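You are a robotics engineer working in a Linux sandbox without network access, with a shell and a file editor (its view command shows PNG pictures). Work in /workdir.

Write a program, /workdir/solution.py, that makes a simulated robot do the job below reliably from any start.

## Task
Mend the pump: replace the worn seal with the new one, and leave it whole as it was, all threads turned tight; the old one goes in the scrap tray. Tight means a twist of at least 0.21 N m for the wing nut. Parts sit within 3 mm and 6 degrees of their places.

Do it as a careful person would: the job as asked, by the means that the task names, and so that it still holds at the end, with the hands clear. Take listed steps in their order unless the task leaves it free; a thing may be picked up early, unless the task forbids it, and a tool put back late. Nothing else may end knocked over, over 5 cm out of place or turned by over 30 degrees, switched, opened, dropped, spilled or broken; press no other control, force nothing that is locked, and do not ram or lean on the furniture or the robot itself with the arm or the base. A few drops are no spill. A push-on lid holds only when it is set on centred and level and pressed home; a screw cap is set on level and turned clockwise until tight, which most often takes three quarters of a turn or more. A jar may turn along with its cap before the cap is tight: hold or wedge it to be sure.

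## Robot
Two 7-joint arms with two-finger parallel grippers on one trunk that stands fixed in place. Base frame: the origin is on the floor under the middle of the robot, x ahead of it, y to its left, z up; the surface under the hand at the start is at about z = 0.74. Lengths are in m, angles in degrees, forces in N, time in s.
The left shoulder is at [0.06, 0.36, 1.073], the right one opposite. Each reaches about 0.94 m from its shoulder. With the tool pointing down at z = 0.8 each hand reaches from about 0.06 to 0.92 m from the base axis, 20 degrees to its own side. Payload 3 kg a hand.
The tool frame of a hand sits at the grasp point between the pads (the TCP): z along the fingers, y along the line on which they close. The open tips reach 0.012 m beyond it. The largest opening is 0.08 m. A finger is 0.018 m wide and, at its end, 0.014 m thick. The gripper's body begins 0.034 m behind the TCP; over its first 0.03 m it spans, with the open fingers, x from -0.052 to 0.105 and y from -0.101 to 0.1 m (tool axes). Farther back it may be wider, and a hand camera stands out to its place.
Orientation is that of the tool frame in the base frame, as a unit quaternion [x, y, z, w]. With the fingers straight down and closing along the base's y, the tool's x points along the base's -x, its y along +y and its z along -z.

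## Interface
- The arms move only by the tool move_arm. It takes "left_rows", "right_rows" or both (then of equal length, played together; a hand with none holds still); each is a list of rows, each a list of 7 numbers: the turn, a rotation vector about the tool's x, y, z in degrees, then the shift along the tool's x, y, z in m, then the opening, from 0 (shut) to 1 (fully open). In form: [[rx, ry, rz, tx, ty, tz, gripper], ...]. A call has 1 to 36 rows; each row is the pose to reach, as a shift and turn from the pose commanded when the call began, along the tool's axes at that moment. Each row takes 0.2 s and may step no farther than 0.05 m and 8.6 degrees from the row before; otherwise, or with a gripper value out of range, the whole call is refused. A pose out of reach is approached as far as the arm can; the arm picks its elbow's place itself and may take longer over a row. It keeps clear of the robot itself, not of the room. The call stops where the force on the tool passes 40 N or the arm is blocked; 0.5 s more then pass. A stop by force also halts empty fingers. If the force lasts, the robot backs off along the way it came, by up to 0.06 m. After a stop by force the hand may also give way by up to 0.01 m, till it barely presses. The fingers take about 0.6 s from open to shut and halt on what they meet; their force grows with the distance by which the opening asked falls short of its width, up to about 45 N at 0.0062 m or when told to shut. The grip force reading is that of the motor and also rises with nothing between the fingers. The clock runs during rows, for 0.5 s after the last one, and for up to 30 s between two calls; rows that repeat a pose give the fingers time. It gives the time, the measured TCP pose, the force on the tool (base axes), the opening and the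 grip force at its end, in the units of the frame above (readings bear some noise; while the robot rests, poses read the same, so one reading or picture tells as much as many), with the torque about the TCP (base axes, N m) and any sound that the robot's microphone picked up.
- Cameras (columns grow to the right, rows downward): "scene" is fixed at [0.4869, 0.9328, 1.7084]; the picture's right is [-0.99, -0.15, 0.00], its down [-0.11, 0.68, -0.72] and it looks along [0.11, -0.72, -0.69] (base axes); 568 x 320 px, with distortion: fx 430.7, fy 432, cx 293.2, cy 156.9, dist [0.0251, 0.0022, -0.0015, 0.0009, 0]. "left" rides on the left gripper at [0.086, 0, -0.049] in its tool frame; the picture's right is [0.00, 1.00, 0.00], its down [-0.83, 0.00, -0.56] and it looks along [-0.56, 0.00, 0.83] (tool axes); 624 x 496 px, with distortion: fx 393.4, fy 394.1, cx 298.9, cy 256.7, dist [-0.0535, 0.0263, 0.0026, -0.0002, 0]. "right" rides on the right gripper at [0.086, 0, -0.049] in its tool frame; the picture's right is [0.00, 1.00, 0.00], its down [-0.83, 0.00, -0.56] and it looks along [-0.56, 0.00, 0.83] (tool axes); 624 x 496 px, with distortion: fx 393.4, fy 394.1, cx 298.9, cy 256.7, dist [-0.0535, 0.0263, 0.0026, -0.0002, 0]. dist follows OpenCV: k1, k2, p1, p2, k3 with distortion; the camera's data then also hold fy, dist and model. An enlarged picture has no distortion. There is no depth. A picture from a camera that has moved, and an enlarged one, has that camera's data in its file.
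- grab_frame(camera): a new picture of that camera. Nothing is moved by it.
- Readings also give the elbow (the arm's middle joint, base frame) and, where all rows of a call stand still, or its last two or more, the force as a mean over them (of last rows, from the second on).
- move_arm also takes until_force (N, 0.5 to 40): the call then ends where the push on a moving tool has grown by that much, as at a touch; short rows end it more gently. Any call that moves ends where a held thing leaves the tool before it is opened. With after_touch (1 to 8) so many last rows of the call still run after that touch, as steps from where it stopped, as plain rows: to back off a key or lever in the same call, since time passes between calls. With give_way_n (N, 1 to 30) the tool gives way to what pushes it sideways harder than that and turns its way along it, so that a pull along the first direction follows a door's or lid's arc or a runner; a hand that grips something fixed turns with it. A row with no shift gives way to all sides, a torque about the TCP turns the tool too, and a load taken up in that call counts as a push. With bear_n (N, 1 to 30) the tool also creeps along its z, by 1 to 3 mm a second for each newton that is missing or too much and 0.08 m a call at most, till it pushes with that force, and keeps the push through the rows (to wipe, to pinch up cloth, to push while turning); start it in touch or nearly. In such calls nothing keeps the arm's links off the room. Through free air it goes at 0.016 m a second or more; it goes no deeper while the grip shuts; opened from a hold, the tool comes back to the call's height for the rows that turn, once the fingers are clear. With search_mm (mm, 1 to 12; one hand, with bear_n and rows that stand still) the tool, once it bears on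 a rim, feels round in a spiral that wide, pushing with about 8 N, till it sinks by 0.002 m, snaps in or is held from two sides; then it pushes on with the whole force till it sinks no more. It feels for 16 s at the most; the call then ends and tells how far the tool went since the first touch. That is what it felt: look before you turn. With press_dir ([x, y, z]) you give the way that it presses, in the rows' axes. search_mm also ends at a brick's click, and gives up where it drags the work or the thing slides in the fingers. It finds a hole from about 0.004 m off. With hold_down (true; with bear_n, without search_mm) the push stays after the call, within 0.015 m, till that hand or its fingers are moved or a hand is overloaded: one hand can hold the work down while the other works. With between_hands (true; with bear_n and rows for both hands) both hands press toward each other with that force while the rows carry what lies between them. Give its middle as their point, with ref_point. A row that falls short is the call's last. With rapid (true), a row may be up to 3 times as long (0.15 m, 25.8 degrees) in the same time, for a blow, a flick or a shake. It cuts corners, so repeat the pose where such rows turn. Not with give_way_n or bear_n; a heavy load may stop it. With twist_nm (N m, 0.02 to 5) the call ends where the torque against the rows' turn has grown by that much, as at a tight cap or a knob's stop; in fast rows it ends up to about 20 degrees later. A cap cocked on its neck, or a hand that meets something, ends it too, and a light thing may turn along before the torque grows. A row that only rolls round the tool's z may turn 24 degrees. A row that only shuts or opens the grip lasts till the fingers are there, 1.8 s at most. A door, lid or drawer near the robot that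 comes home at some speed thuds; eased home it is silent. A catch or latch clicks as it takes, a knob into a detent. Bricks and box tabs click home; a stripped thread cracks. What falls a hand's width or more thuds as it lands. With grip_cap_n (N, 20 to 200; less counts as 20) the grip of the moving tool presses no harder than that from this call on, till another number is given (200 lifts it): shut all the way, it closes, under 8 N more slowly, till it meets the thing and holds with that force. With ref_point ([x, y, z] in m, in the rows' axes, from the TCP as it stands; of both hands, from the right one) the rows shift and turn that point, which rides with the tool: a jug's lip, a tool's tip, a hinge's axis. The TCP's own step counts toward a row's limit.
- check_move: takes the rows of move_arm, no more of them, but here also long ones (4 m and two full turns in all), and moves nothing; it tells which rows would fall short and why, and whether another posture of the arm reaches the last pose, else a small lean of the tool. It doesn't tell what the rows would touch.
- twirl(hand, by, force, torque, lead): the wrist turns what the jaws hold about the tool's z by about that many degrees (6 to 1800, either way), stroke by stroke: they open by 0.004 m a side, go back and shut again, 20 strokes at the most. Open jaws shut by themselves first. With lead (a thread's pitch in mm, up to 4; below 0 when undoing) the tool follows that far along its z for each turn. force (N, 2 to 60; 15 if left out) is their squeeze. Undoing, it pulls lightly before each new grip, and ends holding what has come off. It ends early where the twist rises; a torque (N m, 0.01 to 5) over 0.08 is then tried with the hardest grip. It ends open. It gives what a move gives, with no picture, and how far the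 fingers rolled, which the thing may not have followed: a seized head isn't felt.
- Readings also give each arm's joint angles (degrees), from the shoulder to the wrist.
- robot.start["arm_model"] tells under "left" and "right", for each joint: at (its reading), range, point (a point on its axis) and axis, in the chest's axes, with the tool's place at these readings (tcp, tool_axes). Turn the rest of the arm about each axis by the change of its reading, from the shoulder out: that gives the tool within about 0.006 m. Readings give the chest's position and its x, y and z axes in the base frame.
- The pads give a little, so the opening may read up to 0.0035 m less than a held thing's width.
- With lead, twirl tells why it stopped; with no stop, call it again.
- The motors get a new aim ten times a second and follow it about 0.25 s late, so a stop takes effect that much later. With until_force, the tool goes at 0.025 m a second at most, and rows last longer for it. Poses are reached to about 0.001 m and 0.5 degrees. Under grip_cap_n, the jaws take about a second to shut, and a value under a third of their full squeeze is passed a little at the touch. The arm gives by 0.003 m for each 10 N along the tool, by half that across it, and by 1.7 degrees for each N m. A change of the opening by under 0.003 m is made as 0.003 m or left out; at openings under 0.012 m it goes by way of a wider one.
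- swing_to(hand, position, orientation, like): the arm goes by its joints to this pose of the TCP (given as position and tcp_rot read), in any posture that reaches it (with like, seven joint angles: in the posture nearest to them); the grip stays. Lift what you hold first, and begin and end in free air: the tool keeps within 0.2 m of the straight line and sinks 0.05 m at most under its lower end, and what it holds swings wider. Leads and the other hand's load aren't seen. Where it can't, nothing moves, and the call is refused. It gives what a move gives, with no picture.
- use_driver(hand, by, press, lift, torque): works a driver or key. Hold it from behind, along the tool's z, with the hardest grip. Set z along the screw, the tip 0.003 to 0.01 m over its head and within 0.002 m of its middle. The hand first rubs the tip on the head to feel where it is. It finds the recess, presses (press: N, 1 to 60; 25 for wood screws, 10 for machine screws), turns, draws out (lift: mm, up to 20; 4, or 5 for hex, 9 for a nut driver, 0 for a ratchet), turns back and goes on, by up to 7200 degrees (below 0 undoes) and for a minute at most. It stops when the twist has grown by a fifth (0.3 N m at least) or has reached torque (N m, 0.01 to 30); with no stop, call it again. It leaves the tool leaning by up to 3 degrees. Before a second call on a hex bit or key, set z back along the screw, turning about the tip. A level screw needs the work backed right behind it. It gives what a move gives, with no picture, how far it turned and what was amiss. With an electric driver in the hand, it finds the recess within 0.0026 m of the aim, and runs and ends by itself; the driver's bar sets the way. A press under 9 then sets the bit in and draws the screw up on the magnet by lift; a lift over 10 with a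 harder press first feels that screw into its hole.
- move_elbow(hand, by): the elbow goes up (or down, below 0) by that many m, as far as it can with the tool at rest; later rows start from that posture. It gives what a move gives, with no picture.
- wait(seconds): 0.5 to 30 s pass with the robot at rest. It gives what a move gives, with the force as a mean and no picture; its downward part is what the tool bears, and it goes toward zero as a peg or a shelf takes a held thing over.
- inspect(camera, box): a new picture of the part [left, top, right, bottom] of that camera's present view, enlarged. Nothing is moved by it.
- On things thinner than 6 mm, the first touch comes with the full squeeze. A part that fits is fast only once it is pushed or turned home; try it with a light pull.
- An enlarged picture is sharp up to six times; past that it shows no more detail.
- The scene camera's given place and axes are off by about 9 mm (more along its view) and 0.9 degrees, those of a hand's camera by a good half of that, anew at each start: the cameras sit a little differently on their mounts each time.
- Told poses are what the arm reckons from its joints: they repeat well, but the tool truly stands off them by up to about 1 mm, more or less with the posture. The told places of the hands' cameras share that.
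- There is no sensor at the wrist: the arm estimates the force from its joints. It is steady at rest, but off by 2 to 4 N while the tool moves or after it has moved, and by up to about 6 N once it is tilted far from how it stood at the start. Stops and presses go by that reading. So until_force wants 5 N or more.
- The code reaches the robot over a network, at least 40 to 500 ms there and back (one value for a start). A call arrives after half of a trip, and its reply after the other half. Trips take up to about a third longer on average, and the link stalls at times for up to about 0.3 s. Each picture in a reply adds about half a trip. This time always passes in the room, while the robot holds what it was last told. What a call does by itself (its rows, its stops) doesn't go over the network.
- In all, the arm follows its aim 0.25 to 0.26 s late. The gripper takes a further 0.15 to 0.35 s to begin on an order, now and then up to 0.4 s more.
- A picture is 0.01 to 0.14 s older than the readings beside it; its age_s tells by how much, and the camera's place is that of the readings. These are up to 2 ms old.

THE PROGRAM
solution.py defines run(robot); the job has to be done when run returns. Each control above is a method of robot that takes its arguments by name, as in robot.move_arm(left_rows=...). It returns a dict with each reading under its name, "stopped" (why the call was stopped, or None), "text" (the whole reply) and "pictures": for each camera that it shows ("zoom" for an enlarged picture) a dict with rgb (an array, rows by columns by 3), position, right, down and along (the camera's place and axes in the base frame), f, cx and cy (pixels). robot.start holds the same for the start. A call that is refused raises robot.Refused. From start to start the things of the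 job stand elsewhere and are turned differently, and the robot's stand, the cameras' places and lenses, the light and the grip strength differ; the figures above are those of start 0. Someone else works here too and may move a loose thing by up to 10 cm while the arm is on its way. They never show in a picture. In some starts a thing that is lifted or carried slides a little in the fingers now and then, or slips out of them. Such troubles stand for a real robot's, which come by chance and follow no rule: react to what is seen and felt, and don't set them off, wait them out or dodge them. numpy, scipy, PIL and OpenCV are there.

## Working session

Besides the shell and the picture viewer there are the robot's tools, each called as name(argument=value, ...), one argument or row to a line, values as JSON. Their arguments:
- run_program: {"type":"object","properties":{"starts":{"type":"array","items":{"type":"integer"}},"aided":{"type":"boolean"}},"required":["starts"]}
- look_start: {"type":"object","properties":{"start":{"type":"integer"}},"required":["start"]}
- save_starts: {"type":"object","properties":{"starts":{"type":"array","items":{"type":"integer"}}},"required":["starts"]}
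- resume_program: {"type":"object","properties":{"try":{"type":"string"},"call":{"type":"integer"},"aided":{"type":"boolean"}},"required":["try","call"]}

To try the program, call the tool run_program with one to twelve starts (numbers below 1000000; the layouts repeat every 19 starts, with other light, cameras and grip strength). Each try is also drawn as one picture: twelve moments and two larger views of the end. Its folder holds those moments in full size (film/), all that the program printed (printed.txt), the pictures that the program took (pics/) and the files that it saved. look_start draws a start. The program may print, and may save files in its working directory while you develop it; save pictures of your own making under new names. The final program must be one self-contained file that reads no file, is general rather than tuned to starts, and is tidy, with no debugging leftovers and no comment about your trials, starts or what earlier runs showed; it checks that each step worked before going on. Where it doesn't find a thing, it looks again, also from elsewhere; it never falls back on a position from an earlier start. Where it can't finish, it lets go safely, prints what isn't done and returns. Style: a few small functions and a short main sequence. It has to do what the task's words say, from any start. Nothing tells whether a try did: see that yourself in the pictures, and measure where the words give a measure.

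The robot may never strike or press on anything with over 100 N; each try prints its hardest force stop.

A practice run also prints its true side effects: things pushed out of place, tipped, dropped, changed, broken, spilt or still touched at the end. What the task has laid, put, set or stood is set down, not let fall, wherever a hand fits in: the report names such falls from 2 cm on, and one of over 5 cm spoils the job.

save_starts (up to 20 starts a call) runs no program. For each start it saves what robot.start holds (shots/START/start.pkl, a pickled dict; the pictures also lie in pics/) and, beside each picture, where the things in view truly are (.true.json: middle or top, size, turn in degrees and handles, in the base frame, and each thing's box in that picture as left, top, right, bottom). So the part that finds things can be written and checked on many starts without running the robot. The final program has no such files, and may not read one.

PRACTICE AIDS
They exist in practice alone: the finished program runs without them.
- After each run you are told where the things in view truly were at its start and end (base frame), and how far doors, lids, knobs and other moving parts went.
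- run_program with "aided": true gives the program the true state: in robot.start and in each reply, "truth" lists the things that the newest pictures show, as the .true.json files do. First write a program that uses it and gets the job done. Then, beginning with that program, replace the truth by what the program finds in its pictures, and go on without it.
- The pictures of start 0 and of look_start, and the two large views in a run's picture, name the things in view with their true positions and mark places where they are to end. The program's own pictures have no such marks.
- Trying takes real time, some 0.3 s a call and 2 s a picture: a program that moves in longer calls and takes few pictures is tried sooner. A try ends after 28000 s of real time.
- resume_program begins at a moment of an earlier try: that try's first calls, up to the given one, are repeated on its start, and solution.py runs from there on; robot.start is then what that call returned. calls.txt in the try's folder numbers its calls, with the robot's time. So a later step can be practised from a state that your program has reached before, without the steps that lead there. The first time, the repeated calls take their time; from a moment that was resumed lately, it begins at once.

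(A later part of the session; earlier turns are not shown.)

```bash
cd /workdir/dev; ls; cat p1_vision.py
```

```text
ba.py
build.sh
d1.py
d2.py
dims.py
e1.py
lib.py
mont.py
mounts.pkl
old1
p1_vision.py
p2_arm.py
p3_bench.py
p4_job.py
p9_log.py
replay.py
resume.sh
spots.py
t1.py
t2.py
t3.py
t4.py
t5.py
t6.py
t7.py
vis0.py
x1.py
x2.py
x3.py
x4.py
"""Replace the worn seal of a small pump.

Every thing on the bench is a set of convex solids. Their edges are fitted to the pictures of the
hand cameras, and the same solids tell where a hand has room. The hand cameras are calibrated on
the pump. Shapes are given in mm, everything else in m and degrees.
"""
from contextlib import suppress
from dataclasses import dataclass, replace
from itertools import product

import cv2
import numpy as np
from scipy.optimize import least_squares
from scipy.spatial import ConvexHull
from scipy.spatial.transform import Rotation

HOVER = 0.05    # from this far back a hand looks at what it is about to take
PITCH = 0.001   # of the studs' thread
THREAD = 0.0065  # how far a wing nut rises before it is free
TIGHT = 0.65    # the twist read at the wrist at which a nut is tight, with room for the error of that reading
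SEEN = 0.42     # the agreement of outline and picture from which a thing counts as seen


class Trouble(Exception):
    """A step did not work."""


class Lost(Trouble):
    """A thing cannot be found."""


# Geometry

def frame(place=(0, 0, 0), turn=(0, 0, 0)):
    """A 4x4 pose from a place and a rotation vector."""
    pose = np.eye(4)
    pose[:3, :3] = Rotation.from_rotvec(turn, degrees=True).as_matrix()
    pose[:3, 3] = place
    return pose


def upright(x=0.0, y=0.0, z=0.0, yaw=0.0):
    return frame((x, y, z), (0, 0, yaw))


def carry(pose, points):
    return np.asarray(points) @ pose[:3, :3].T + pose[:3, 3]


def between(a, b):
    """Pose b in the frame of pose a."""
    return np.linalg.inv(a) @ b


def nudged(pose, shift=(0, 0, 0), turn=(0, 0, 0)):
    """A pose shifted, and turned on the spot, along the axes of the base."""
    return frame(pose[:3, 3] + shift, turn) @ frame(-pose[:3, 3]) @ pose


def turn_of(pose):
    return Rotation.from_matrix(pose[:3, :3]).as_rotvec(degrees=True)


def yaw_of(pose):
    return np.degrees(np.arctan2(pose[1, 0], pose[0, 0]))


def tilt_of(pose):
    return np.degrees(np.arccos(np.clip(pose[2, 2], -1, 1)))


def grid(span, step):
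    """Level shifts that cover a square."""
    ticks = np.arange(-round(span / step), round(span / step) + 1) * step
    return np.stack(np.meshgrid(ticks, ticks, 0.0), axis=-1).reshape(-1, 3)


def ring(radius, z, x=0.0, y=0.0, sides=32):
    angle = np.arange(sides) * 2 * np.pi / sides
    return np.c_[x + radius * np.cos(angle), y + radius * np.sin(angle), np.full(sides, z)]


def oblong(x, y, radius, z):
    """The rim of a rectangle with round corners."""
    rim = carry(upright(yaw=9), ring(radius, z, sides=20))
    return rim + np.sign(rim) * (x - radius, y - radius, 0)


def lathe(*profile, **where):
    return np.vstack([ring(radius, z, **where) for radius, z in profile])


def box(xs, ys, zs):
    return np.array(list(product(xs, ys, zs)), float)


class Shape:
    """Convex solids and the rims of holes in them, with points along their edges. Ragged solids have none."""

    def __init__(self, solids, rims=(), spacing=1.0, ragged=()):
        hulls = [ConvexHull(np.asarray(solid) / 1000) for solid in (*solids, *ragged)]
        self.faces = [np.unique(hull.equations.round(7), axis=0) for hull in hulls]
        self.tops = {hull.max_bound[2] for hull in hulls}
        self.corners = np.vstack([hull.points for hull in hulls])
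        self.middle = (self.corners.min(axis=0) + self.corners.max(axis=0)) / 2
        self.radius = np.linalg.norm(self.corners - self.middle, axis=1).max()
        edges = [edge for hull in hulls[:len(solids)] for edge in self.hull_edges(hull)]
        for rim in rims:
            edges += [(a, b, (0, 0, 1), (0, 0, -1), True) for a, b in zip(rim / 1000, np.roll(rim, 1, 0) / 1000)]
        rows = []
        for a, b, left, right, sharp in edges:
            length = np.linalg.norm(b - a)
            count = max(1, round(length * 1000 / spacing))
            rows += [[*(a + (b - a) * (k + 0.5) / count), *(b - a) / length, *left, *right, sharp]
                     for k in range(count)]
        self.edges = np.array(rows)
        self.skin = np.vstack([self.edges[::len(rows) // 400 + 1, :3], *(solid / 1000 for solid in ragged)])

    @staticmethod
    def hull_edges(hull):
        for i, neighbours in enumerate(hull.neighbors):
            for k, j in enumerate(neighbours):
                left, right = hull.equations[i, :3], hull.equations[j, :3]
                if i < j and left @ right < 0.9999:
                    a, b = hull.points[np.delete(hull.simplices[i], k)]
                    yield a, b, left, right, left @ right < 0.85

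    def distance(self, points):
        """How far points lie outside the solids, at least."""
        return np.min([(points @ faces[:, :3].T + faces[:, 3]).max(axis=-1) for faces in self.faces], axis=0)

    def passage(self, points, ways, margin):
        """What share of their ways points go before they have left the solids behind for good."""
        share = np.zeros(len(points))
        for faces in self.faces:
            change = ways @ faces[:, :3].T + 1e-12
            cross = (margin - points @ faces[:, :3].T - faces[:, 3]) / change
            enter, leave = np.where(change < 0, cross, 0).max(axis=1), np.where(change > 0, cross, 1).min(axis=1)
            share = np.maximum(share, leave * (enter < leave))
        return share

    def hides(self, points, eye):
        return self.passage(points, eye - points, -0.0001) > 0

    def outline(self, eye):
        """The edge points that show from a place, and the directions of their edges."""
        points, along, left, right, sharp = np.split(self.edges, [3, 6, 9, 12], axis=1)
        left, right = ((eye - points) * left).sum(axis=1) > 0, ((eye - points) * right).sum(axis=1) > 0
        shown = (left != right) | (left & (sharp[:, 0] > 0))
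        shown[shown] = ~self.hides(points[shown], eye)
        return points[shown], along[shown]


# The things

STUDS = [(51 * np.cos(angle), 51 * np.sin(angle)) for angle in np.radians([115, -115, 0])]
JIG = ([box((-71.5, 71.5), (-71.5, 71.5), (0, 5.5)), lathe((54, 5.5), (54, 14)), lathe((37.6, 41), (37.6, 52)),
        lathe((4.5, 49), (4.5, 81), sides=12), lathe((3.5, 81), (3.5, 91), sides=12)]
       + [lathe((8.6, 42), (8.6, 52), x=x, y=y, sides=20) for x, y in STUDS]
       + [lathe((2.8, 52), (2.8, 88), x=x, y=y, sides=10) for x, y in STUDS])
CASING = ([lathe((37.8, 0), (37.8, 24.5), (36.3, 26)), lathe((17, 26), (17, 56)), lathe((18.5, 56), (18.5, 62)),
           lathe((10.7, -30), (10.7, -57.7), sides=20)[:, ::-1] + (0, 0, 12)]
          + [lathe((8.3, 0), (8.3, 26.3), x=x, y=y, sides=20) for x, y in STUDS])
WING = np.array([(x, y, z) for x, z in [(5, 1), (12, 6), (14.8, 11), (13.2, 17), (9.1, 17), (5, 10)]
                 for y in (-1.4, 1.4)])
WALLS = [np.vstack([box((-46, 46), (36, 39), (0,)), box((-46, 46), (41, 44), (19.8,))]),
         np.vstack([box((47, 50), (-35, 35), (0,)), box((52, 54.8), (-35, 35), (19.8,))])]

WHOLE_PUMP = Shape(JIG + [solid + (0, 0, 52) for solid in CASING]
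                   + [lathe((6.6, 78), (6.6, 87), x=x, y=y, sides=16) for x, y in STUDS], [ring(11.8, 114)], 2.5)
BARE_PUMP = Shape(JIG, [ring(12, 52)], 2.5, [lathe((30, 14), (30, 41), sides=16)])
COVER = Shape(CASING, [ring(11.8, 62)] + [ring(3.5, 26.3, x, y, 12) for x, y in STUDS], 2)
NUT = Shape([lathe((6.6, 0), (6.6, 9), sides=24), WING, WING * (-1, 1, 1)],
            [ring(3.3, z, sides=24) for z in (0, 9)], 0.6)
RETAINER = Shape([lathe((9, 0), (9, 11.9), (7.6, 13))], [ring(3.7, 0)])
IMPELLER = Shape([lathe((22, 3), (22, 6)), lathe((9.5, 6), (9.5, 17.5))], [ring(5.35, 18, sides=6)],
                 ragged=[lathe((29, 0), (29, 5.3))])
SEAL = Shape([lathe((12, 0), (12, 14))], [ring(5.3, 0), ring(5.3, 14)])
TRAY = Shape([], [oblong(55, 44.2, 11, 20), oblong(50.3, 39.5, 6, 0)], 3,
             [*WALLS, *(wall * (-1, -1, 1) for wall in WALLS), box((-47, 47), (-36, 36), (0, 4))])
LEAFLET = Shape([np.vstack([box((0, 193), (-210, 210), (0,)), box((141,), (-210, 210), (265,))])], spacing=8)

# Weights of log red, green and blue, and a constant, by which a colour is told from the bench's
BLUE, NOT_BLUE, RED, PALE = (-1, 0, 1, -0.45), (1, 0, -1, 0.45), (1, -1, 0, -0.45), (-1, 0, 1, -0.18)


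@dataclass(eq=False)
class Thing:
    name: str
    shape: Shape
    symmetry: float = 0       # the least turn that leaves it as it was; 0 where it is round
    tint: tuple = ()          # its colour, where that matters
    patch: tuple = ()         # points of it that have this colour
    seat: np.ndarray = None   # its pose in the pump's frame
    grip: float = 0.0         # the height of the TCP over its foot when it is held
    width: float = 0.0        # the finger gap then
    play: float = 0.011       # how much wider the fingers open around it
    falls: tuple = ()         # the tilt and roll of each way in which it may lie after a fall
    pose: np.ndarray = None

    @property
    def opening(self):
        return self.width + self.play if tilt_of(self.pose) < 40 else 2 * self.shape.radius + 0.008

    @property
    def middle(self):
        return carry(self.pose, self.shape.middle)

    def distance(self, points):
        return self.shape.distance(carry(np.linalg.inv(self.pose), points))

    def hides(self, points, eye):
        inward = np.linalg.inv(self.pose)
        return self.shape.hides(carry(inward, points), carry(inward, eye))

    def attitudes(self):
        """Its poses when it stands or lies at the origin."""
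        for tilt, roll in ((0, 0), *self.falls):
            pose = frame(turn=(tilt, 0, 0)) @ upright(yaw=roll)
            pose[:3, 3] -= (*carry(pose, self.shape.middle * (0, 0, 1))[:2], carry(pose, self.shape.corners)[:, 2].min())
            turns = 360 if tilt % 180 else self.symmetry
            yield from (upright(yaw=yaw_of(self.pose) + turn) @ pose for turn in np.arange(-turns / 2, turns / 2 + 1, 10))


def make_things():
    seal = dict(patch=ring(9, 13, sides=6), seat=upright(z=0.049), grip=0.0165, width=0.0223, falls=[(90, 0)])
    things = [
        Thing('pump', BARE_PUMP, 360, BLUE, ring(28, 78, sides=8)),
        Thing('leaflet', LEAFLET, 120, PALE, box((70,), (-120, -40, 40, 120), (130,))),
        Thing('tray', TRAY, 180, RED, ring(25, 12, sides=6)),
        Thing('casing', COVER, 360, BLUE, ring(28, 26, sides=8), upright(z=0.052), 0.050, 0.033),
        Thing('retainer', RETAINER, seat=upright(z=0.082), grip=0.0145, width=0.0167, falls=[(90, 0), (180, 0)]),
        Thing('impeller', IMPELLER, 60, seat=upright(z=0.063), grip=0.0215, width=0.0182),
        Thing('worn seal', SEAL, tint=NOT_BLUE, **seal),
        Thing('new seal', SEAL, tint=BLUE, **seal)]
    things += [Thing(f'wing nut {n + 1}', NUT, 180, seat=upright(x / 1000, y / 1000, 0.078), grip=0.014, width=0.011,
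                     play=0.0055, falls=[(90, 20), (90, -20), (180, 0)]) for n, (x, y) in enumerate(STUDS)]
    return {thing.name: thing for thing in things}


# Seeing

class View:
    """An enlarged picture, with the correction of its camera's place and the things that block it."""

    def __init__(self, picture, mount=np.eye(4), blockers=()):
        self.told = frame(picture['position'], Rotation.from_matrix(
            np.c_[picture['right'], picture['down'], picture['along']]).as_rotvec(degrees=True))
        self.mount, self.blockers = mount, [replace(thing) for thing in blockers]
        self.f, self.centre = picture['f'], np.array([picture['cx'], picture['cy']])
        self.log = np.log(np.asarray(picture['rgb'], np.float32) + 12)

    def eye(self, pose=np.eye(4)):
        return between(pose, self.told @ self.mount)[:3, 3]

    def project(self, points, pose=np.eye(4)):
        seen = carry(between(self.told @ self.mount, pose), points)
        return self.centre + self.f * seen[..., :2] / np.maximum(seen[..., 2:], 0.01)

    def scale(self, shape, pose):
        """Pixels to a metre at a thing."""
        return self.f / max(0.03, carry(between(self.told @ self.mount, pose), shape.middle)[2])

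    def shows(self, points, pose=np.eye(4)):
        pixels = self.project(points, pose)
        shown = np.all((pixels > 3) & (pixels < np.array(self.log.shape[1::-1]) - 4), axis=-1)
        for other in self.blockers:
            shown[shown] = ~other.hides(carry(pose, points[shown]), self.eye())
        return shown

    def tinted(self, thing, wood, shifts=np.zeros((1, 3))):
        """For each shift of a thing, whether the picture has its colour there."""
        colours = sample(self.log, self.project(carry(thing.pose, thing.patch / 1000) + shifts[:, None]))
        return np.median((colours - wood) @ thing.tint[:3], axis=1) + thing.tint[3] > 0

    def busy(self, points):
        """Whether the picture has edges of several directions at points, as wood grain has not."""
        corners = sum(cv2.cornerMinEigenVal(plane, 7) for plane in cv2.split(cv2.GaussianBlur(self.log, (0, 0), 1)))
        return sample(cv2.dilate(corners, np.ones((9, 9)))[..., None], self.project(points))[..., 0] > 0.05 ** 2

    def outline(self, shape, pose):
        """A shape's edge points with their pixels and the normals of the edges there."""
        points, along = shape.outline(self.eye(pose))
        pixels = self.project(points, pose)
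        step = self.project(points + 1e-4 * along, pose) - pixels
        return points, pixels, step[:, ::-1] * (1, -1) / (np.linalg.norm(step, axis=1, keepdims=True) + 1e-9)

    def directions(self, blur):
        """For each pixel the doubled angle of its edge, as a vector that is short where there is none."""
        image = cv2.GaussianBlur(self.log, (0, 0), max(1.0, blur))
        dy, dx = (slope * max(1.0, blur) for slope in np.gradient(image, axis=(0, 1)))
        field = np.dstack([(dx * dx - dy * dy).sum(axis=2), (2 * dx * dy).sum(axis=2)])
        return field / ((dx * dx + dy * dy).sum(axis=2, keepdims=True) + 0.003)

    def match(self, shape, pose, reach):
        """Pair a shape's edge points with edges of the picture within reach."""
        points, pixels, normals = self.outline(shape, pose)
        shown = self.shows(points, pose)
        points, pixels, normals = points[shown], pixels[shown], normals[shown]
        reach = max(2.0, reach * self.scale(shape, pose))
        blur, offsets = max(0.8, reach / 8), np.linspace(-reach, reach, 33)
        image = cv2.GaussianBlur(self.log, (0, 0), blur)
        ahead, behind = (sample(image, pixels[:, None] + (offsets[:, None] + shift) * normals[:, None])
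                         for shift in (blur, -blur))
        contrast = np.linalg.norm(ahead - behind, axis=2)
        inner = contrast[:, 1:-1]
        strength = ((inner >= contrast[:, :-2]) & (inner > contrast[:, 2:])) * inner / (inner + 0.15)
        each, best = np.arange(len(points)), (strength * np.exp(-1.5 * (offsets[1:-1] / reach) ** 2)).argmax(axis=1)
        before, at, after = (contrast[each, best + k] for k in range(3))
        fine = np.clip(0.5 * (before - after) / np.minimum(before - 2 * at + after, -1e-6), -1, 1)
        return points, pixels + (offsets[best + 1] + fine * reach / 16)[:, None] * normals, normals, strength[each, best]

    def agreement(self, shape, pose):
        """How well the picture's edges run along those of a shape: 0 by chance, 1 at best."""
        points, pixels, normals = self.outline(shape, pose)
        shown = self.shows(points, pose)
        field = self.directions(0.00015 * self.scale(shape, pose))
        return (sample(field, pixels[shown]) * doubled(normals[shown])).sum() / max(shown.sum(), 0.4 * len(shown), 1)


def sample(image, pixels):
    flat = np.asarray(pixels, np.float32).reshape(-1, 1, 2)
    parts = [cv2.remap(image, flat[k:k + 30000], None, cv2.INTER_LINEAR, borderMode=cv2.BORDER_REPLICATE)
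             for k in range(0, len(flat), 30000)]
    return np.concatenate(parts or [image[:0, :1]]).reshape(*np.shape(pixels)[:-1], image.shape[2])


def doubled(normals):
    return np.c_[normals[:, 0] ** 2 - normals[:, 1] ** 2, 2 * normals[:, 0] * normals[:, 1]]


def best_pose(view, shape, poses, shifts, step):
    """Of some poses, each moved by all shifts, the one whose outline suits a picture best, with its score."""
    field = view.directions(0.6 * step * view.scale(shape, poses[0]))
    field = np.pad(field[1:-1, 1:-1], ((1, 1), (1, 1), (0, 0)))
    tiles = np.round(shifts / 0.1) @ (1, 1000, 0)
    best = (0.0, poses[0])
    for tile, pose in product(np.unique(tiles), poses):
        some = shifts[tiles == tile]
        points, _, normals = view.outline(shape, frame(some.mean(axis=0)) @ pose)
        stride = len(points) // max(70, 150000 // len(shifts)) + 1
        pixels = view.project(carry(pose, points[::stride]) + some[:, None])
        scores = (sample(field, pixels) * doubled(normals[::stride])).sum(axis=2).mean(axis=1)
        if scores.max() > best[0]:
            best = (scores.max(), frame(some[scores.argmax()]) @ pose)
    return best


def search(view, thing, span, wood=None):
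    """The best pose within span of where a thing is thought to be. With the bench's colour given, its own counts."""
    step = min(thing.shape.radius / 14, span / 8)
    shifts = grid(span, step)
    if wood is not None:
        shifts = shifts[view.tinted(thing, wood, shifts)]
        shifts = shifts[view.shows(thing.middle + shifts)]
    turns = np.arange(-thing.symmetry / 2, thing.symmetry / 2 + 1, 5)
    return best_pose(view, thing.shape, [nudged(thing.pose, turn=(0, 0, turn)) for turn in turns], shifts, step)


def adjust(views, shape, matches, pose, reach, free, calibrate):
    """Move a pose along its free axes, and the camera on its mount if asked, till matched edges meet."""
    mount, sizes = views[0].mount, [view.scale(shape, pose) * reach / 4 for view in views]

    def apply(steps):
        change = np.zeros(6)
        change[list(free)] = steps[:len(free)]
        for view in views if calibrate else ():
            view.mount = mount @ frame(steps[-6:-3] / 1000, steps[-3:])
        return nudged(pose, change[:3] / 1000, change[3:])

    def misfit(steps):
        moved = apply(steps)
        errors = np.concatenate([((view.project(points, moved) - targets) * normals).sum(axis=1) / size
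                                 for view, size, (points, targets, normals, _) in zip(views, sizes, matches)])
        weights = np.concatenate([match[3] for match in matches])
        return np.r_[weights * np.sign(errors) * np.sqrt(np.log1p(errors ** 2)), 0.02 * steps]

    return apply(least_squares(misfit, np.zeros(len(free) + 6 * calibrate), max_nfev=15, diff_step=1e-4).x)


def fit(views, shape, pose, reach, free=(0, 1, 5), calibrate=False):
    """Draw a pose onto the edges in the pictures, from a first reach down to a quarter of it."""
    for share in (1, 0.7, 0.5, 0.35, 0.25):
        matches = [view.match(shape, pose, reach * share) for view in views]
        pose = adjust(views, shape, matches, pose, reach * share, free, calibrate)
    return pose


def triangulate(views, thing, span, reach, free, calibrate=False):
    """Find a thing in each of several pictures, and fit one pose to them all."""
    starts = [search(view, replace(thing, symmetry=min(30, thing.symmetry)), span)[1] for view in views]
    matches = [view.match(thing.shape, start, reach) for view, start in zip(views, starts)]
    pose = adjust(views, thing.shape, matches, thing.pose, 5 * reach, free, calibrate)
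    return fit(views, thing.shape, pose, reach, free, calibrate)


def spot(view, thing, span, wood=None):
    """How well a thing shows within span of where it is thought to be, and its pose there."""
    pose = fit([view], thing.shape, search(view, thing, span, wood)[1], thing.shape.radius / 12)
    return view.agreement(thing.shape, pose), pose
```

```bash
cd /workdir/dev; cat p2_arm.py p3_bench.py
```

```text
# Moving. An aim is x, y, z of the TCP, the tool's lean about x and y, and its yaw.

DOWN = frame(turn=(0, 180, 0))
TIP = 0.0125
LEANS = (0, 10, -10, 20, -20, 30, 40)  # about the line on which the fingers close; above 0 the camera goes up
PALM = Shape([np.vstack([box((-22, 22), (-100, 100), (-34,)), box((-33, 33), (-102, 102), (-50, -100))]),
              box((-52, -25), (-18, 18), (-34, -80)), box((68, 105), (-18, 18), (-34, -75)),
              box((30, 70), (-6, 6), (-55, -90)), lathe((55, -100), (65, -260), sides=8)], spacing=8)
FINGER = Shape([np.vstack([box((-9, 9), (0, 14), (12,)), box((-10, 10), (0, 20.5), (-12,))]),
                np.vstack([box((-10, 10), (7, 20.5), (-12,)), box((-11, 11), (12, 26.5), (-34,))])], spacing=3)


def tool_pose(aim):
    return frame(aim[:3], (aim[3], aim[4], 0)) @ upright(yaw=aim[5]) @ DOWN


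def aim_of(pose, near):
    """The aim for a tool pose, with the yaw that is nearest to a given one."""
    axis = np.cross((0, 0, -1), pose[:3, 2])
    lean = axis / (np.linalg.norm(axis) + 1e-12) * np.degrees(np.arccos(np.clip(-pose[2, 2], -1, 1)))
    yaw = yaw_of(frame(turn=-lean) @ pose @ DOWN)
    return np.array([*pose[:3, 3], *lean[:2], near + (yaw - near + 180) % 360 - 180])


def leaning(yaw, lean):
    return upright(yaw=yaw) @ frame(turn=(0, lean, 0)) @ DOWN


def dip(lean):
    """How far the fingers reach below the TCP."""
    return TIP * np.cos(np.radians(lean)) + 0.009 * abs(np.sin(np.radians(lean)))


def shifted(aim, x=0.0, y=0.0, z=0.0, yaw=0.0):
    return np.asarray(aim) + (x, y, z, 0, 0, yaw)


def backed(aim, distance):
    return shifted(aim, *(-distance * tool_pose(aim)[:3, 2]))


def line(start, end, step=0.04, turn=7.0):
    """Evenly spaced aims after start, up to end."""
    change = end - start
    count = max(np.linalg.norm(change[:3]) / step, (np.linalg.norm(change[3:5]) + abs(change[5])) / turn, 1)
    return list(np.linspace(start, end, int(np.ceil(count - 1e-6)) + 1)[1:])


class Arm:
    def __init__(self, robot, side):
        self.robot, self.side, self.reply = robot, side, robot.start
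        self.sign = 1 if side == 'left' else -1
        self.aim, self.opening = aim_of(self.pose(), 0), 0.08
        self.home = np.array([0.36, 0.42 * self.sign, 1.08, 0, 0, 0])
        self.shoulder = robot.start['chest position'] + np.array(robot.start['arm_model'][side]['point'][1])
        self.lens, self.mount = View(robot.start['pictures'][side]), np.eye(4)
        self.lens.told = between(self.pose(), self.lens.told)
        self.load, self.hold = None, None

    def read(self, what):
        return np.array(self.reply[f'{self.side}_{what}'], float)

    def pose(self):
        return frame(self.read('position'), Rotation.from_quat(self.read('tcp_rot')).as_rotvec(degrees=True))

    def aim_for(self, pose):
        return aim_of(pose, -60 * self.sign)

    def reaches(self, aim):
        """Whether the wrist can turn so far, and the upper arm and forearm span the way to it."""
        axis = tool_pose(aim)[:3, 2]
        way = aim[:3] - 0.207 * axis - self.shoulder
        span = np.hypot(way @ axis, np.linalg.norm(np.cross(way, axis)) - 0.088)
        return 0.28 < span < 0.709 and -200 <= aim[5] * self.sign <= 80

    def pieces(self, aim, opening):
        tool = tool_pose(aim)
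        pieces = [Thing('palm', PALM, pose=tool)]
        if self.load:
            pieces.append(replace(self.load, pose=tool @ self.hold))
        return pieces + [Thing('finger', FINGER, pose=tool @ upright(yaw=turn) @ upright(y=opening / 2))
                         for turn in (0, 180)]

    def call(self, control, **arguments):
        """Use a control that moves the arm. Tells whether it ran to its end, and checks that the load is still held."""
        try:
            self.reply = getattr(self.robot, control)(**arguments)
        except self.robot.Refused as refusal:
            self.aim = self.aim_for(self.pose())
            raise Trouble(f'the {self.side} arm refused a move: {refusal}') from None
        if self.reply['stopped']:
            self.aim = self.aim_for(self.pose())
        if self.load and self.opening == 0 and self.read('finger_gap') < self.load.width / 2:
            thing, self.load = self.load, None
            thing.pose = self.pose() @ self.hold
            raise Trouble(f'the {thing.name} left the fingers')
        return not self.reply['stopped']

    def play(self, steps, **guards):
        """Go through pairs of aim and opening. Tells whether the arm got to the end of them."""
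        for first in range(0, len(steps), 36):
            start, rows, turn = tool_pose(self.aim), [], np.zeros(3)
            for self.aim, self.opening in steps[first:first + 36]:
                change = between(start, tool_pose(self.aim))
                before, turn = turn, turn_of(change)
                if np.linalg.norm(turn - before) > 180:
                    turn -= 360 * turn / np.linalg.norm(turn)
                rows.append([float(value) for value in (*turn, *change[:3, 3], min(1, self.opening / 0.08))])
            if not self.call('move_arm', **{f'{self.side}_rows': rows}, **guards):
                return False
        return True

    def move(self, *aims, opening=None, step=0.04, turn=7.0, **guards):
        opening = self.opening if opening is None else opening
        aims = [self.aim, *map(np.array, aims)]
        path = [aim for start, end in zip(aims, aims[1:]) for aim in line(start, end, step, turn)]
        return self.play([(aim, opening) for aim in path + aims[-1:]], **guards)

    def go(self, *aims, **how):
        """Move through free air, and check that the hand arrives."""
        if not self.move(*aims, **how) or np.linalg.norm(self.read('position') - self.aim[:3]) > 0.006:
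            self.aim = self.aim_for(self.pose())
            raise Trouble(f'the {self.side} hand did not get to its aim: {self.reply["stopped"] or "out of reach"}')

    def settle(self, aim):
        """Go to an aim, and be rid of the small drift that stops leave in the commanded pose."""
        self.go(aim)
        turn = Rotation.from_matrix(tool_pose(aim)[:3, :3]).as_quat()
        self.call('swing_to', hand=self.side, position=aim[:3].tolist(), orientation=turn.tolist(),
                  like=self.read('joint angles').tolist())

    def lower(self, aim, force=8):
        """Move slowly to an aim. Tells whether the way was free; a touch counts when it is felt twice."""
        return any(self.move(aim, step=0.003, until_force=force) for _ in range(2))

    def grip(self, opening):
        self.play([(self.aim, opening)] * 2)
        return float(self.read('finger_gap'))

    def look(self, point=None, radius=None, blockers=()):
        """An enlarged picture of a ball around a point, or of all that the camera sees."""
        size = np.array(self.lens.log.shape[1::-1])
        middle = half = size / 2
        if point is not None:
            point = carry(np.linalg.inv(self.pose()), point)
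            self.lens.mount = self.mount
            distance = np.linalg.norm(point - self.lens.eye())
            half = half * np.clip(1.15 * self.lens.f * radius / distance / half[1], 1 / 6, 1)
            middle = np.clip(self.lens.project(point), half, size - half)
        corners = [int(value) for value in (*(middle - half), *(middle + half))]
        picture = self.robot.inspect(camera=self.side, box=corners)['pictures']['zoom']
        _, *own = self.pieces(self.aim_for(self.pose()), self.read('finger_gap'))
        view = View(picture, self.mount, [*blockers, *own])
        view.told[:3, 3] = (self.pose() @ self.lens.told)[:3, 3]
        return view


# The bench: where things are, and where a hand has room

class Bench:
    def __init__(self, robot):
        self.left, self.right = Arm(robot, 'left'), Arm(robot, 'right')
        self.things = make_things()
        self.pump = self.things['pump']
        self.height, self.wood, self.views, self.misses = 0.74, None, [], []

    def partner(self, arm):
        return self.right if arm is self.left else self.left

    def others(self, *but):
        but = (*but, self.left.load, self.right.load)
        return [thing for thing in self.things.values() if thing.pose is not None and thing not in but]

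    def seat(self, part):
        return self.pump.pose @ part.seat

    def on_pump(self, part):
        """Whether a part is on its shaft or stud, at whatever height."""
        offset = between(self.seat(part), part.pose)
        return np.linalg.norm(offset[:2, 3]) < 0.004 and offset[2, 3] > -0.004 and tilt_of(offset) < 20

    def stands(self, thing):
        return tilt_of(thing.pose) < 1 and abs(thing.pose[2, 3] - self.height) < 0.001

    def room(self, arm, aim, opening, *but):
        """The least distance from a hand and its load to the things, and from its body to the bench."""
        least = min(0.02, carry(tool_pose(aim), PALM.corners)[:, 2].min() - self.height)
        for a, b in product(arm.pieces(aim, opening), self.others(*but)):
            if b.distance(a.middle) - a.shape.radius < least and a.distance(b.middle) - b.shape.radius < least:
                least = min(least, *(d.distance(carry(c.pose, c.shape.skin)).min() for c, d in ((a, b), (b, a))))
        return least

    def raised(self, arm, aim, opening):
        """An aim, raised till the hand and its load pass over all things."""
        lift = 0
        for a, b in product(arm.pieces(aim, opening), self.others()):
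            if np.linalg.norm((a.middle - b.middle)[:2]) < a.shape.radius + b.shape.radius + 0.02:
                for c, d, way in ((a, b, 0.4), (b, a, -0.4)):
                    points = carry(between(d.pose, c.pose), c.shape.skin)
                    lift = max(lift, 0.4 * d.shape.passage(points, way * d.pose[2:3, :3], 0.01).max())
        return shifted(aim, z=lift)

    def travel(self, arm, aim, opening=None):
        """Go to an aim over whatever is in the way: an empty hand high, a load low and gently."""
        other = self.partner(arm)
        if aim is not arm.home and np.abs(other.aim - other.home).max() > 0.01:
            self.travel(other, other.home)
        gap = max(arm.read('finger_gap'), opening or 0)
        path = np.array([arm.aim, *line(arm.aim, aim, 0.025 if arm.load else 0.04)])
        path[:, 2] = self.height + arm.load.grip + 0.025 if arm.load else np.maximum(path[:, 2], self.height + 0.08)
        heights = np.pad([self.raised(arm, place, gap)[2] for place in path], 1, mode='edge')
        path[:, 2] = np.max([heights[:-2], heights[1:-1], heights[2:]], axis=0)
        arm.go(*path, aim, opening=opening, step=0.025 if arm.load else 0.048)

    def sight(self, arm, thing, span=0.008):
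        """Whether a thing shows near where it is thought to be. If so, its pose is brought up to date."""
        agreement, pose = spot(arm.look(thing.middle, thing.shape.radius + span, self.others(thing)), thing, span)
        if agreement > SEEN:
            thing.pose = pose
        return agreement > SEEN


# Looking for a thing that has fallen or was moved

def resting_places(bench, thing, span):
    """Where within span a thing may have come to rest, on the bench or on other things, the nearest first."""
    level = (*thing.pose[:2, 3], bench.height) + grid(span, 0.006)
    places = [level]
    for other in bench.others(thing):
        near = level[np.linalg.norm((level - other.middle)[:, :2], axis=1) < other.shape.radius]
        for top in other.shape.tops:
            above = near + (0, 0, other.pose[2, 3] + top - bench.height)
            places.append(above[other.distance(above - (0, 0, 0.001)) < 0])
    places = np.vstack(places)
    for other in bench.others(thing):
        places = places[other.distance(places + (0, 0, 0.004)) > 0.002]
    if thing.seat is not None:
        places = np.vstack([places, carry(bench.seat(thing), box((0,), (0,), np.arange(0, 0.04, 0.003)))])
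    return places[np.argsort(np.linalg.norm((places - thing.middle)[:, :2], axis=1))]


def lookout(bench, arm, thing, yaw, height):
    """Bring a hand to where its camera looks at a thing from one side, or as near to that as it gets."""
    aim = np.array([*carry(upright(*thing.middle[:2], bench.height, yaw), (0.05 - height / 2, 0, height)), 0, 0, yaw])
    while not arm.reaches(aim) or bench.room(arm, aim, 0.08) < 0.02:
        aim[:3] += 0.05 * (arm.home[:3] - aim[:3])
    bench.travel(arm, aim, 0.08)


def scan(bench, arm, thing, span):
    """Look closely at each spot in view that is not bare wood. Gives the likeliest finds with their pictures."""
    shape, others, finds = thing.shape, bench.others(thing), []
    view, places, step = arm.look(blockers=others), resting_places(bench, thing, span), shape.radius / 14
    big = shape.radius > 0.04
    places = places[view.tinted(replace(thing, pose=np.eye(4)), bench.wood, places) if big
                    else view.busy(places + shape.middle)]
    places = places[view.shows(places[:, None] + ring(0.007, shape.middle[2] * 2, sides=4)).sum(axis=1) > 1]
    while len(places) and len(finds) < 25 and not any(agreement > 0.62 for agreement, *_ in finds):
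        near = np.linalg.norm(places - places[0], axis=1) < 0.04
        middle, tile, places = places[near].mean(axis=0), places[near], places[~near]
        view = arm.look(middle + shape.middle, 0.03 + shape.radius, others)
        shifts = (tile[:, None] - middle + grid(0.0022, step)).reshape(-1, 3)
        _, pose = best_pose(view, shape, [frame(middle) @ pose for pose in thing.attitudes()], shifts, step)
        pose = fit([view], shape, fit([view], shape, pose, 1.5 * step), step, (0, 1, 3, 4, 5))
        finds.append((view.agreement(shape, pose), replace(thing, pose=pose), view))
    return [find[1:] for find in sorted(finds, key=lambda find: -find[0])[:3] if find[0] > SEEN - 0.05]


def confirm(bench, arm, thing, find, view, yaws):
    """Check a find from other sides. If it holds, the thing gets its pose."""
    for yaw in yaws:
        lookout(bench, arm, find, yaw, 0.19)
        views = [view, arm.look(find.middle, find.shape.radius + 0.015, bench.others(thing))]
        pose = triangulate(views, find, 0.012, find.shape.radius / 12, range(6))
        agreements = [each.agreement(find.shape, pose) for each in views]
        tinted = not thing.tint or any(each.tinted(replace(find, pose=pose), bench.wood) for each in views)
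        if np.mean(agreements) > SEEN and min(agreements) > SEEN - 0.1 and tinted:
            if tilt_of(pose) < 8 and abs(pose[2, 3] - bench.height) < 0.002:
                pose = upright(*pose[:2, 3], bench.height, yaw_of(pose))
            thing.pose = pose
            return True
    return False


def hunt(bench, thing):
    """Look for a thing from all sides, first near where it was last and then farther off."""
    arm = bench.left if thing.pose[1, 3] > -0.1 else bench.right
    yaws = list(arm.sign * np.array([0, -90, 75, -180]))
    for span, yaw in product((0.12, 0.35), yaws):
        lookout(bench, arm, thing, yaw, 0.25)
        for find, view in scan(bench, arm, thing, span):
            if confirm(bench, arm, thing, find, view, sorted(set(yaws) - {yaw}, key=lambda each: abs(each - yaw))[:2]):
                return
    raise Lost(f'the {thing.name} is nowhere to be seen')


# Picking up and setting down

def cheapest(bench, choices, opening, *but):
    """Of triples of cost, arm and aim, the cheapest that is in reach, leaves room and has not failed before."""
    best = (np.inf, None, None)
    for cost, arm, aim in sorted(choices, key=lambda choice: choice[0]):
        if cost < best[0] and arm.reaches(aim) and arm.reaches(backed(aim, HOVER)):
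            rooms = np.array([bench.room(arm, backed(aim, back), opening, *but) for back in (0, 0.01, 0.03, HOVER)])
            cost += 4000 * np.maximum(0, 0.012 - rooms).sum()
            cost += 60 * sum(np.all(np.abs(aim - miss) < (0.01, 0.01, 0.01, 5, 5, 25)) for miss in bench.misses)
            if rooms.min() > 0.001 and cost < best[0]:
                best = (cost, arm, aim)
    return best[1:]


def grasps(thing):
    """Tool poses at which the fingers shut across a thing's axis, with their leans."""
    tilt, yaw = tilt_of(thing.pose), yaw_of(thing.pose)
    step = 180 if thing.shape is NUT or 40 < tilt < 140 else 10
    if 40 < tilt < 140:
        yaw = np.degrees(np.arctan2(thing.pose[1, 2], thing.pose[0, 2]))
    if tilt < 40:
        tips = carry(thing.pose, (0, 0, thing.grip - 0.008)) - (0, 0, TIP - 0.008)
    else:
        tips = (*thing.middle[:2], carry(thing.pose, thing.shape.corners)[:, 2].min() + 0.002)
    return [(frame(tips) @ upright(z=dip(lean)) @ leaning(yaw + turn, lean), lean)
            for turn, lean in product(range(0, 360, step), LEANS)]


def choose_grasp(bench, thing, first):
    """An arm, the first if it can, and an aim at which it sees a thing and takes it as squarely as may be."""
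    choices, top = [], thing.middle + ring(0.006, thing.shape.middle[2], sides=4)
    for arm, (tool, lean) in product((first, bench.partner(first)), grasps(thing)):
        aim, eye = arm.aim_for(tool), carry(tool, arm.lens.eye() - (0, 0, HOVER))
        if arm.reaches(aim) and not any(other.hides(top, eye).sum() > 1 for other in bench.others(thing)):
            cost = 3 * tilt_of(between(tool @ DOWN, thing.pose)) + 40 * (lean != 0) + abs(aim[5] + 20 * arm.sign) / 10
            choices.append((cost + 150 * (arm is not first), arm, aim))
    arm, aim = cheapest(bench, choices, thing.opening, thing)
    if arm is None:
        raise Trouble(f'no hand can get at the {thing.name}')
    return arm, aim


def take(bench, arm, thing, aim):
    """Look at a thing from just short of an aim, and shut the fingers on it."""
    hold = between(tool_pose(aim), thing.pose)
    bench.misses.append(aim)
    bench.travel(arm, backed(aim, HOVER), thing.opening)
    if not bench.sight(arm, thing):
        raise Trouble(f'the {thing.name} is not where it was')
    aim = aim_of(thing.pose @ np.linalg.inv(hold), aim[5])
    arm.settle(backed(aim, 0.022))
    if not arm.lower(aim) or not thing.width - 0.002 < arm.grip(0) < thing.opening - 0.003:
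        let_go(arm, thing)
        raise Trouble(f'the fingers missed the {thing.name}')
    arm.load, arm.hold = thing, hold
    bench.misses.clear()


def let_go(arm, thing):
    arm.load = None
    arm.grip(max(arm.read('finger_gap'), thing.width) + thing.play)
    arm.move(backed(arm.aim, HOVER))


def free_places(bench, arm, then):
    """Places on bare bench with room for a hand all round and in reach of another arm, the nearest first."""
    shape, places = arm.load.shape, bench.pump.pose[:3, 3] + grid(0.3, 0.02)
    for other in bench.others():
        tall = max(*other.shape.tops, *shape.tops) > 0.04
        places = places[other.distance(places + (0, 0, 0.003)) > (0.085 if tall else 0.035) + shape.radius]
    for place in sorted(places, key=lambda each: np.linalg.norm(each[:2] - arm.aim[:2] + (0.1, 0))):
        around = place + ring(shape.radius + 0.02, 0)
        tints = (sample(view.log, view.project(around)) - bench.wood for view in bench.views if view.shows(around).all())
        if then.reaches(np.array([*place + (0.03, 0, 0.015), 0, 0, 0])) and any(
                np.quantile(np.ptp(tint, axis=1), 0.9) < 0.3 for tint in tints):
            yield place


def landings(arm):
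    """Tool poses at which a load rests at the origin, with what each costs: least where it is upright."""
    for lean in LEANS:
        held = leaning(0, lean) @ arm.hold
        lowest = min(carry(held, arm.load.shape.corners)[:, 2].min(), -dip(lean) - 0.001)
        for turn in range(-180, 81, 20):
            tool = upright(yaw=turn * arm.sign) @ upright(-held[0, 3], -held[1, 3], -lowest) @ leaning(0, lean)
            yield 3 * tilt_of(held) + abs(turn + 20) / 10, arm.aim_for(tool)


def set_down(bench, arm, places, *but):
    """Carry a load to the first of some places that the hand can get to, and leave it standing there."""
    thing, options = arm.load, list(landings(arm))
    opening = arm.read('finger_gap') + thing.play
    for place in places:
        _, aim = cheapest(bench, [(cost, arm, shifted(aim, *place)) for cost, aim in options], opening, *but)
        if aim is not None:
            break
    else:
        raise Trouble(f'there is no place for the {thing.name}')
    bench.travel(arm, shifted(aim, z=0.018))
    landed = arm.lower(shifted(aim, z=-0.0005), 14 if thing.shape is COVER else 7)
    pose = arm.pose() @ arm.hold
    thing.pose = upright(*pose[:2, 3], place[2], yaw_of(pose))
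    landed = tilt_of(pose) < 8 and (landed or arm.aim[2] < aim[2] + 0.005)
    let_go(arm, thing)
    if not (landed and bench.sight(arm, thing)):
        hunt(bench, thing)


def park(bench, arm, then):
    set_down(bench, arm, free_places(bench, arm, then))


def pick(bench, thing, first):
    """Lift a thing from wherever it is. Gives the arm, and whether it holds the thing squarely."""
    arm, aim = choose_grasp(bench, thing, first)
    square = bench.stands(thing) and np.abs(aim[3:5]).max() < 1
    take(bench, arm, thing, aim)
    arm.go(backed(arm.aim, 0.025), step=0.015)
    return arm, square


def fetch(bench, arm, thing):
    """Take a thing squarely. If it has toppled, or is hard to get at, it is first stood on bare bench."""
    for _ in range(5):
        taker, square = pick(bench, thing, arm)
        if square and taker is arm:
            return
        park(bench, taker, arm)
    raise Trouble(f'the {thing.name} cannot be taken squarely')
```

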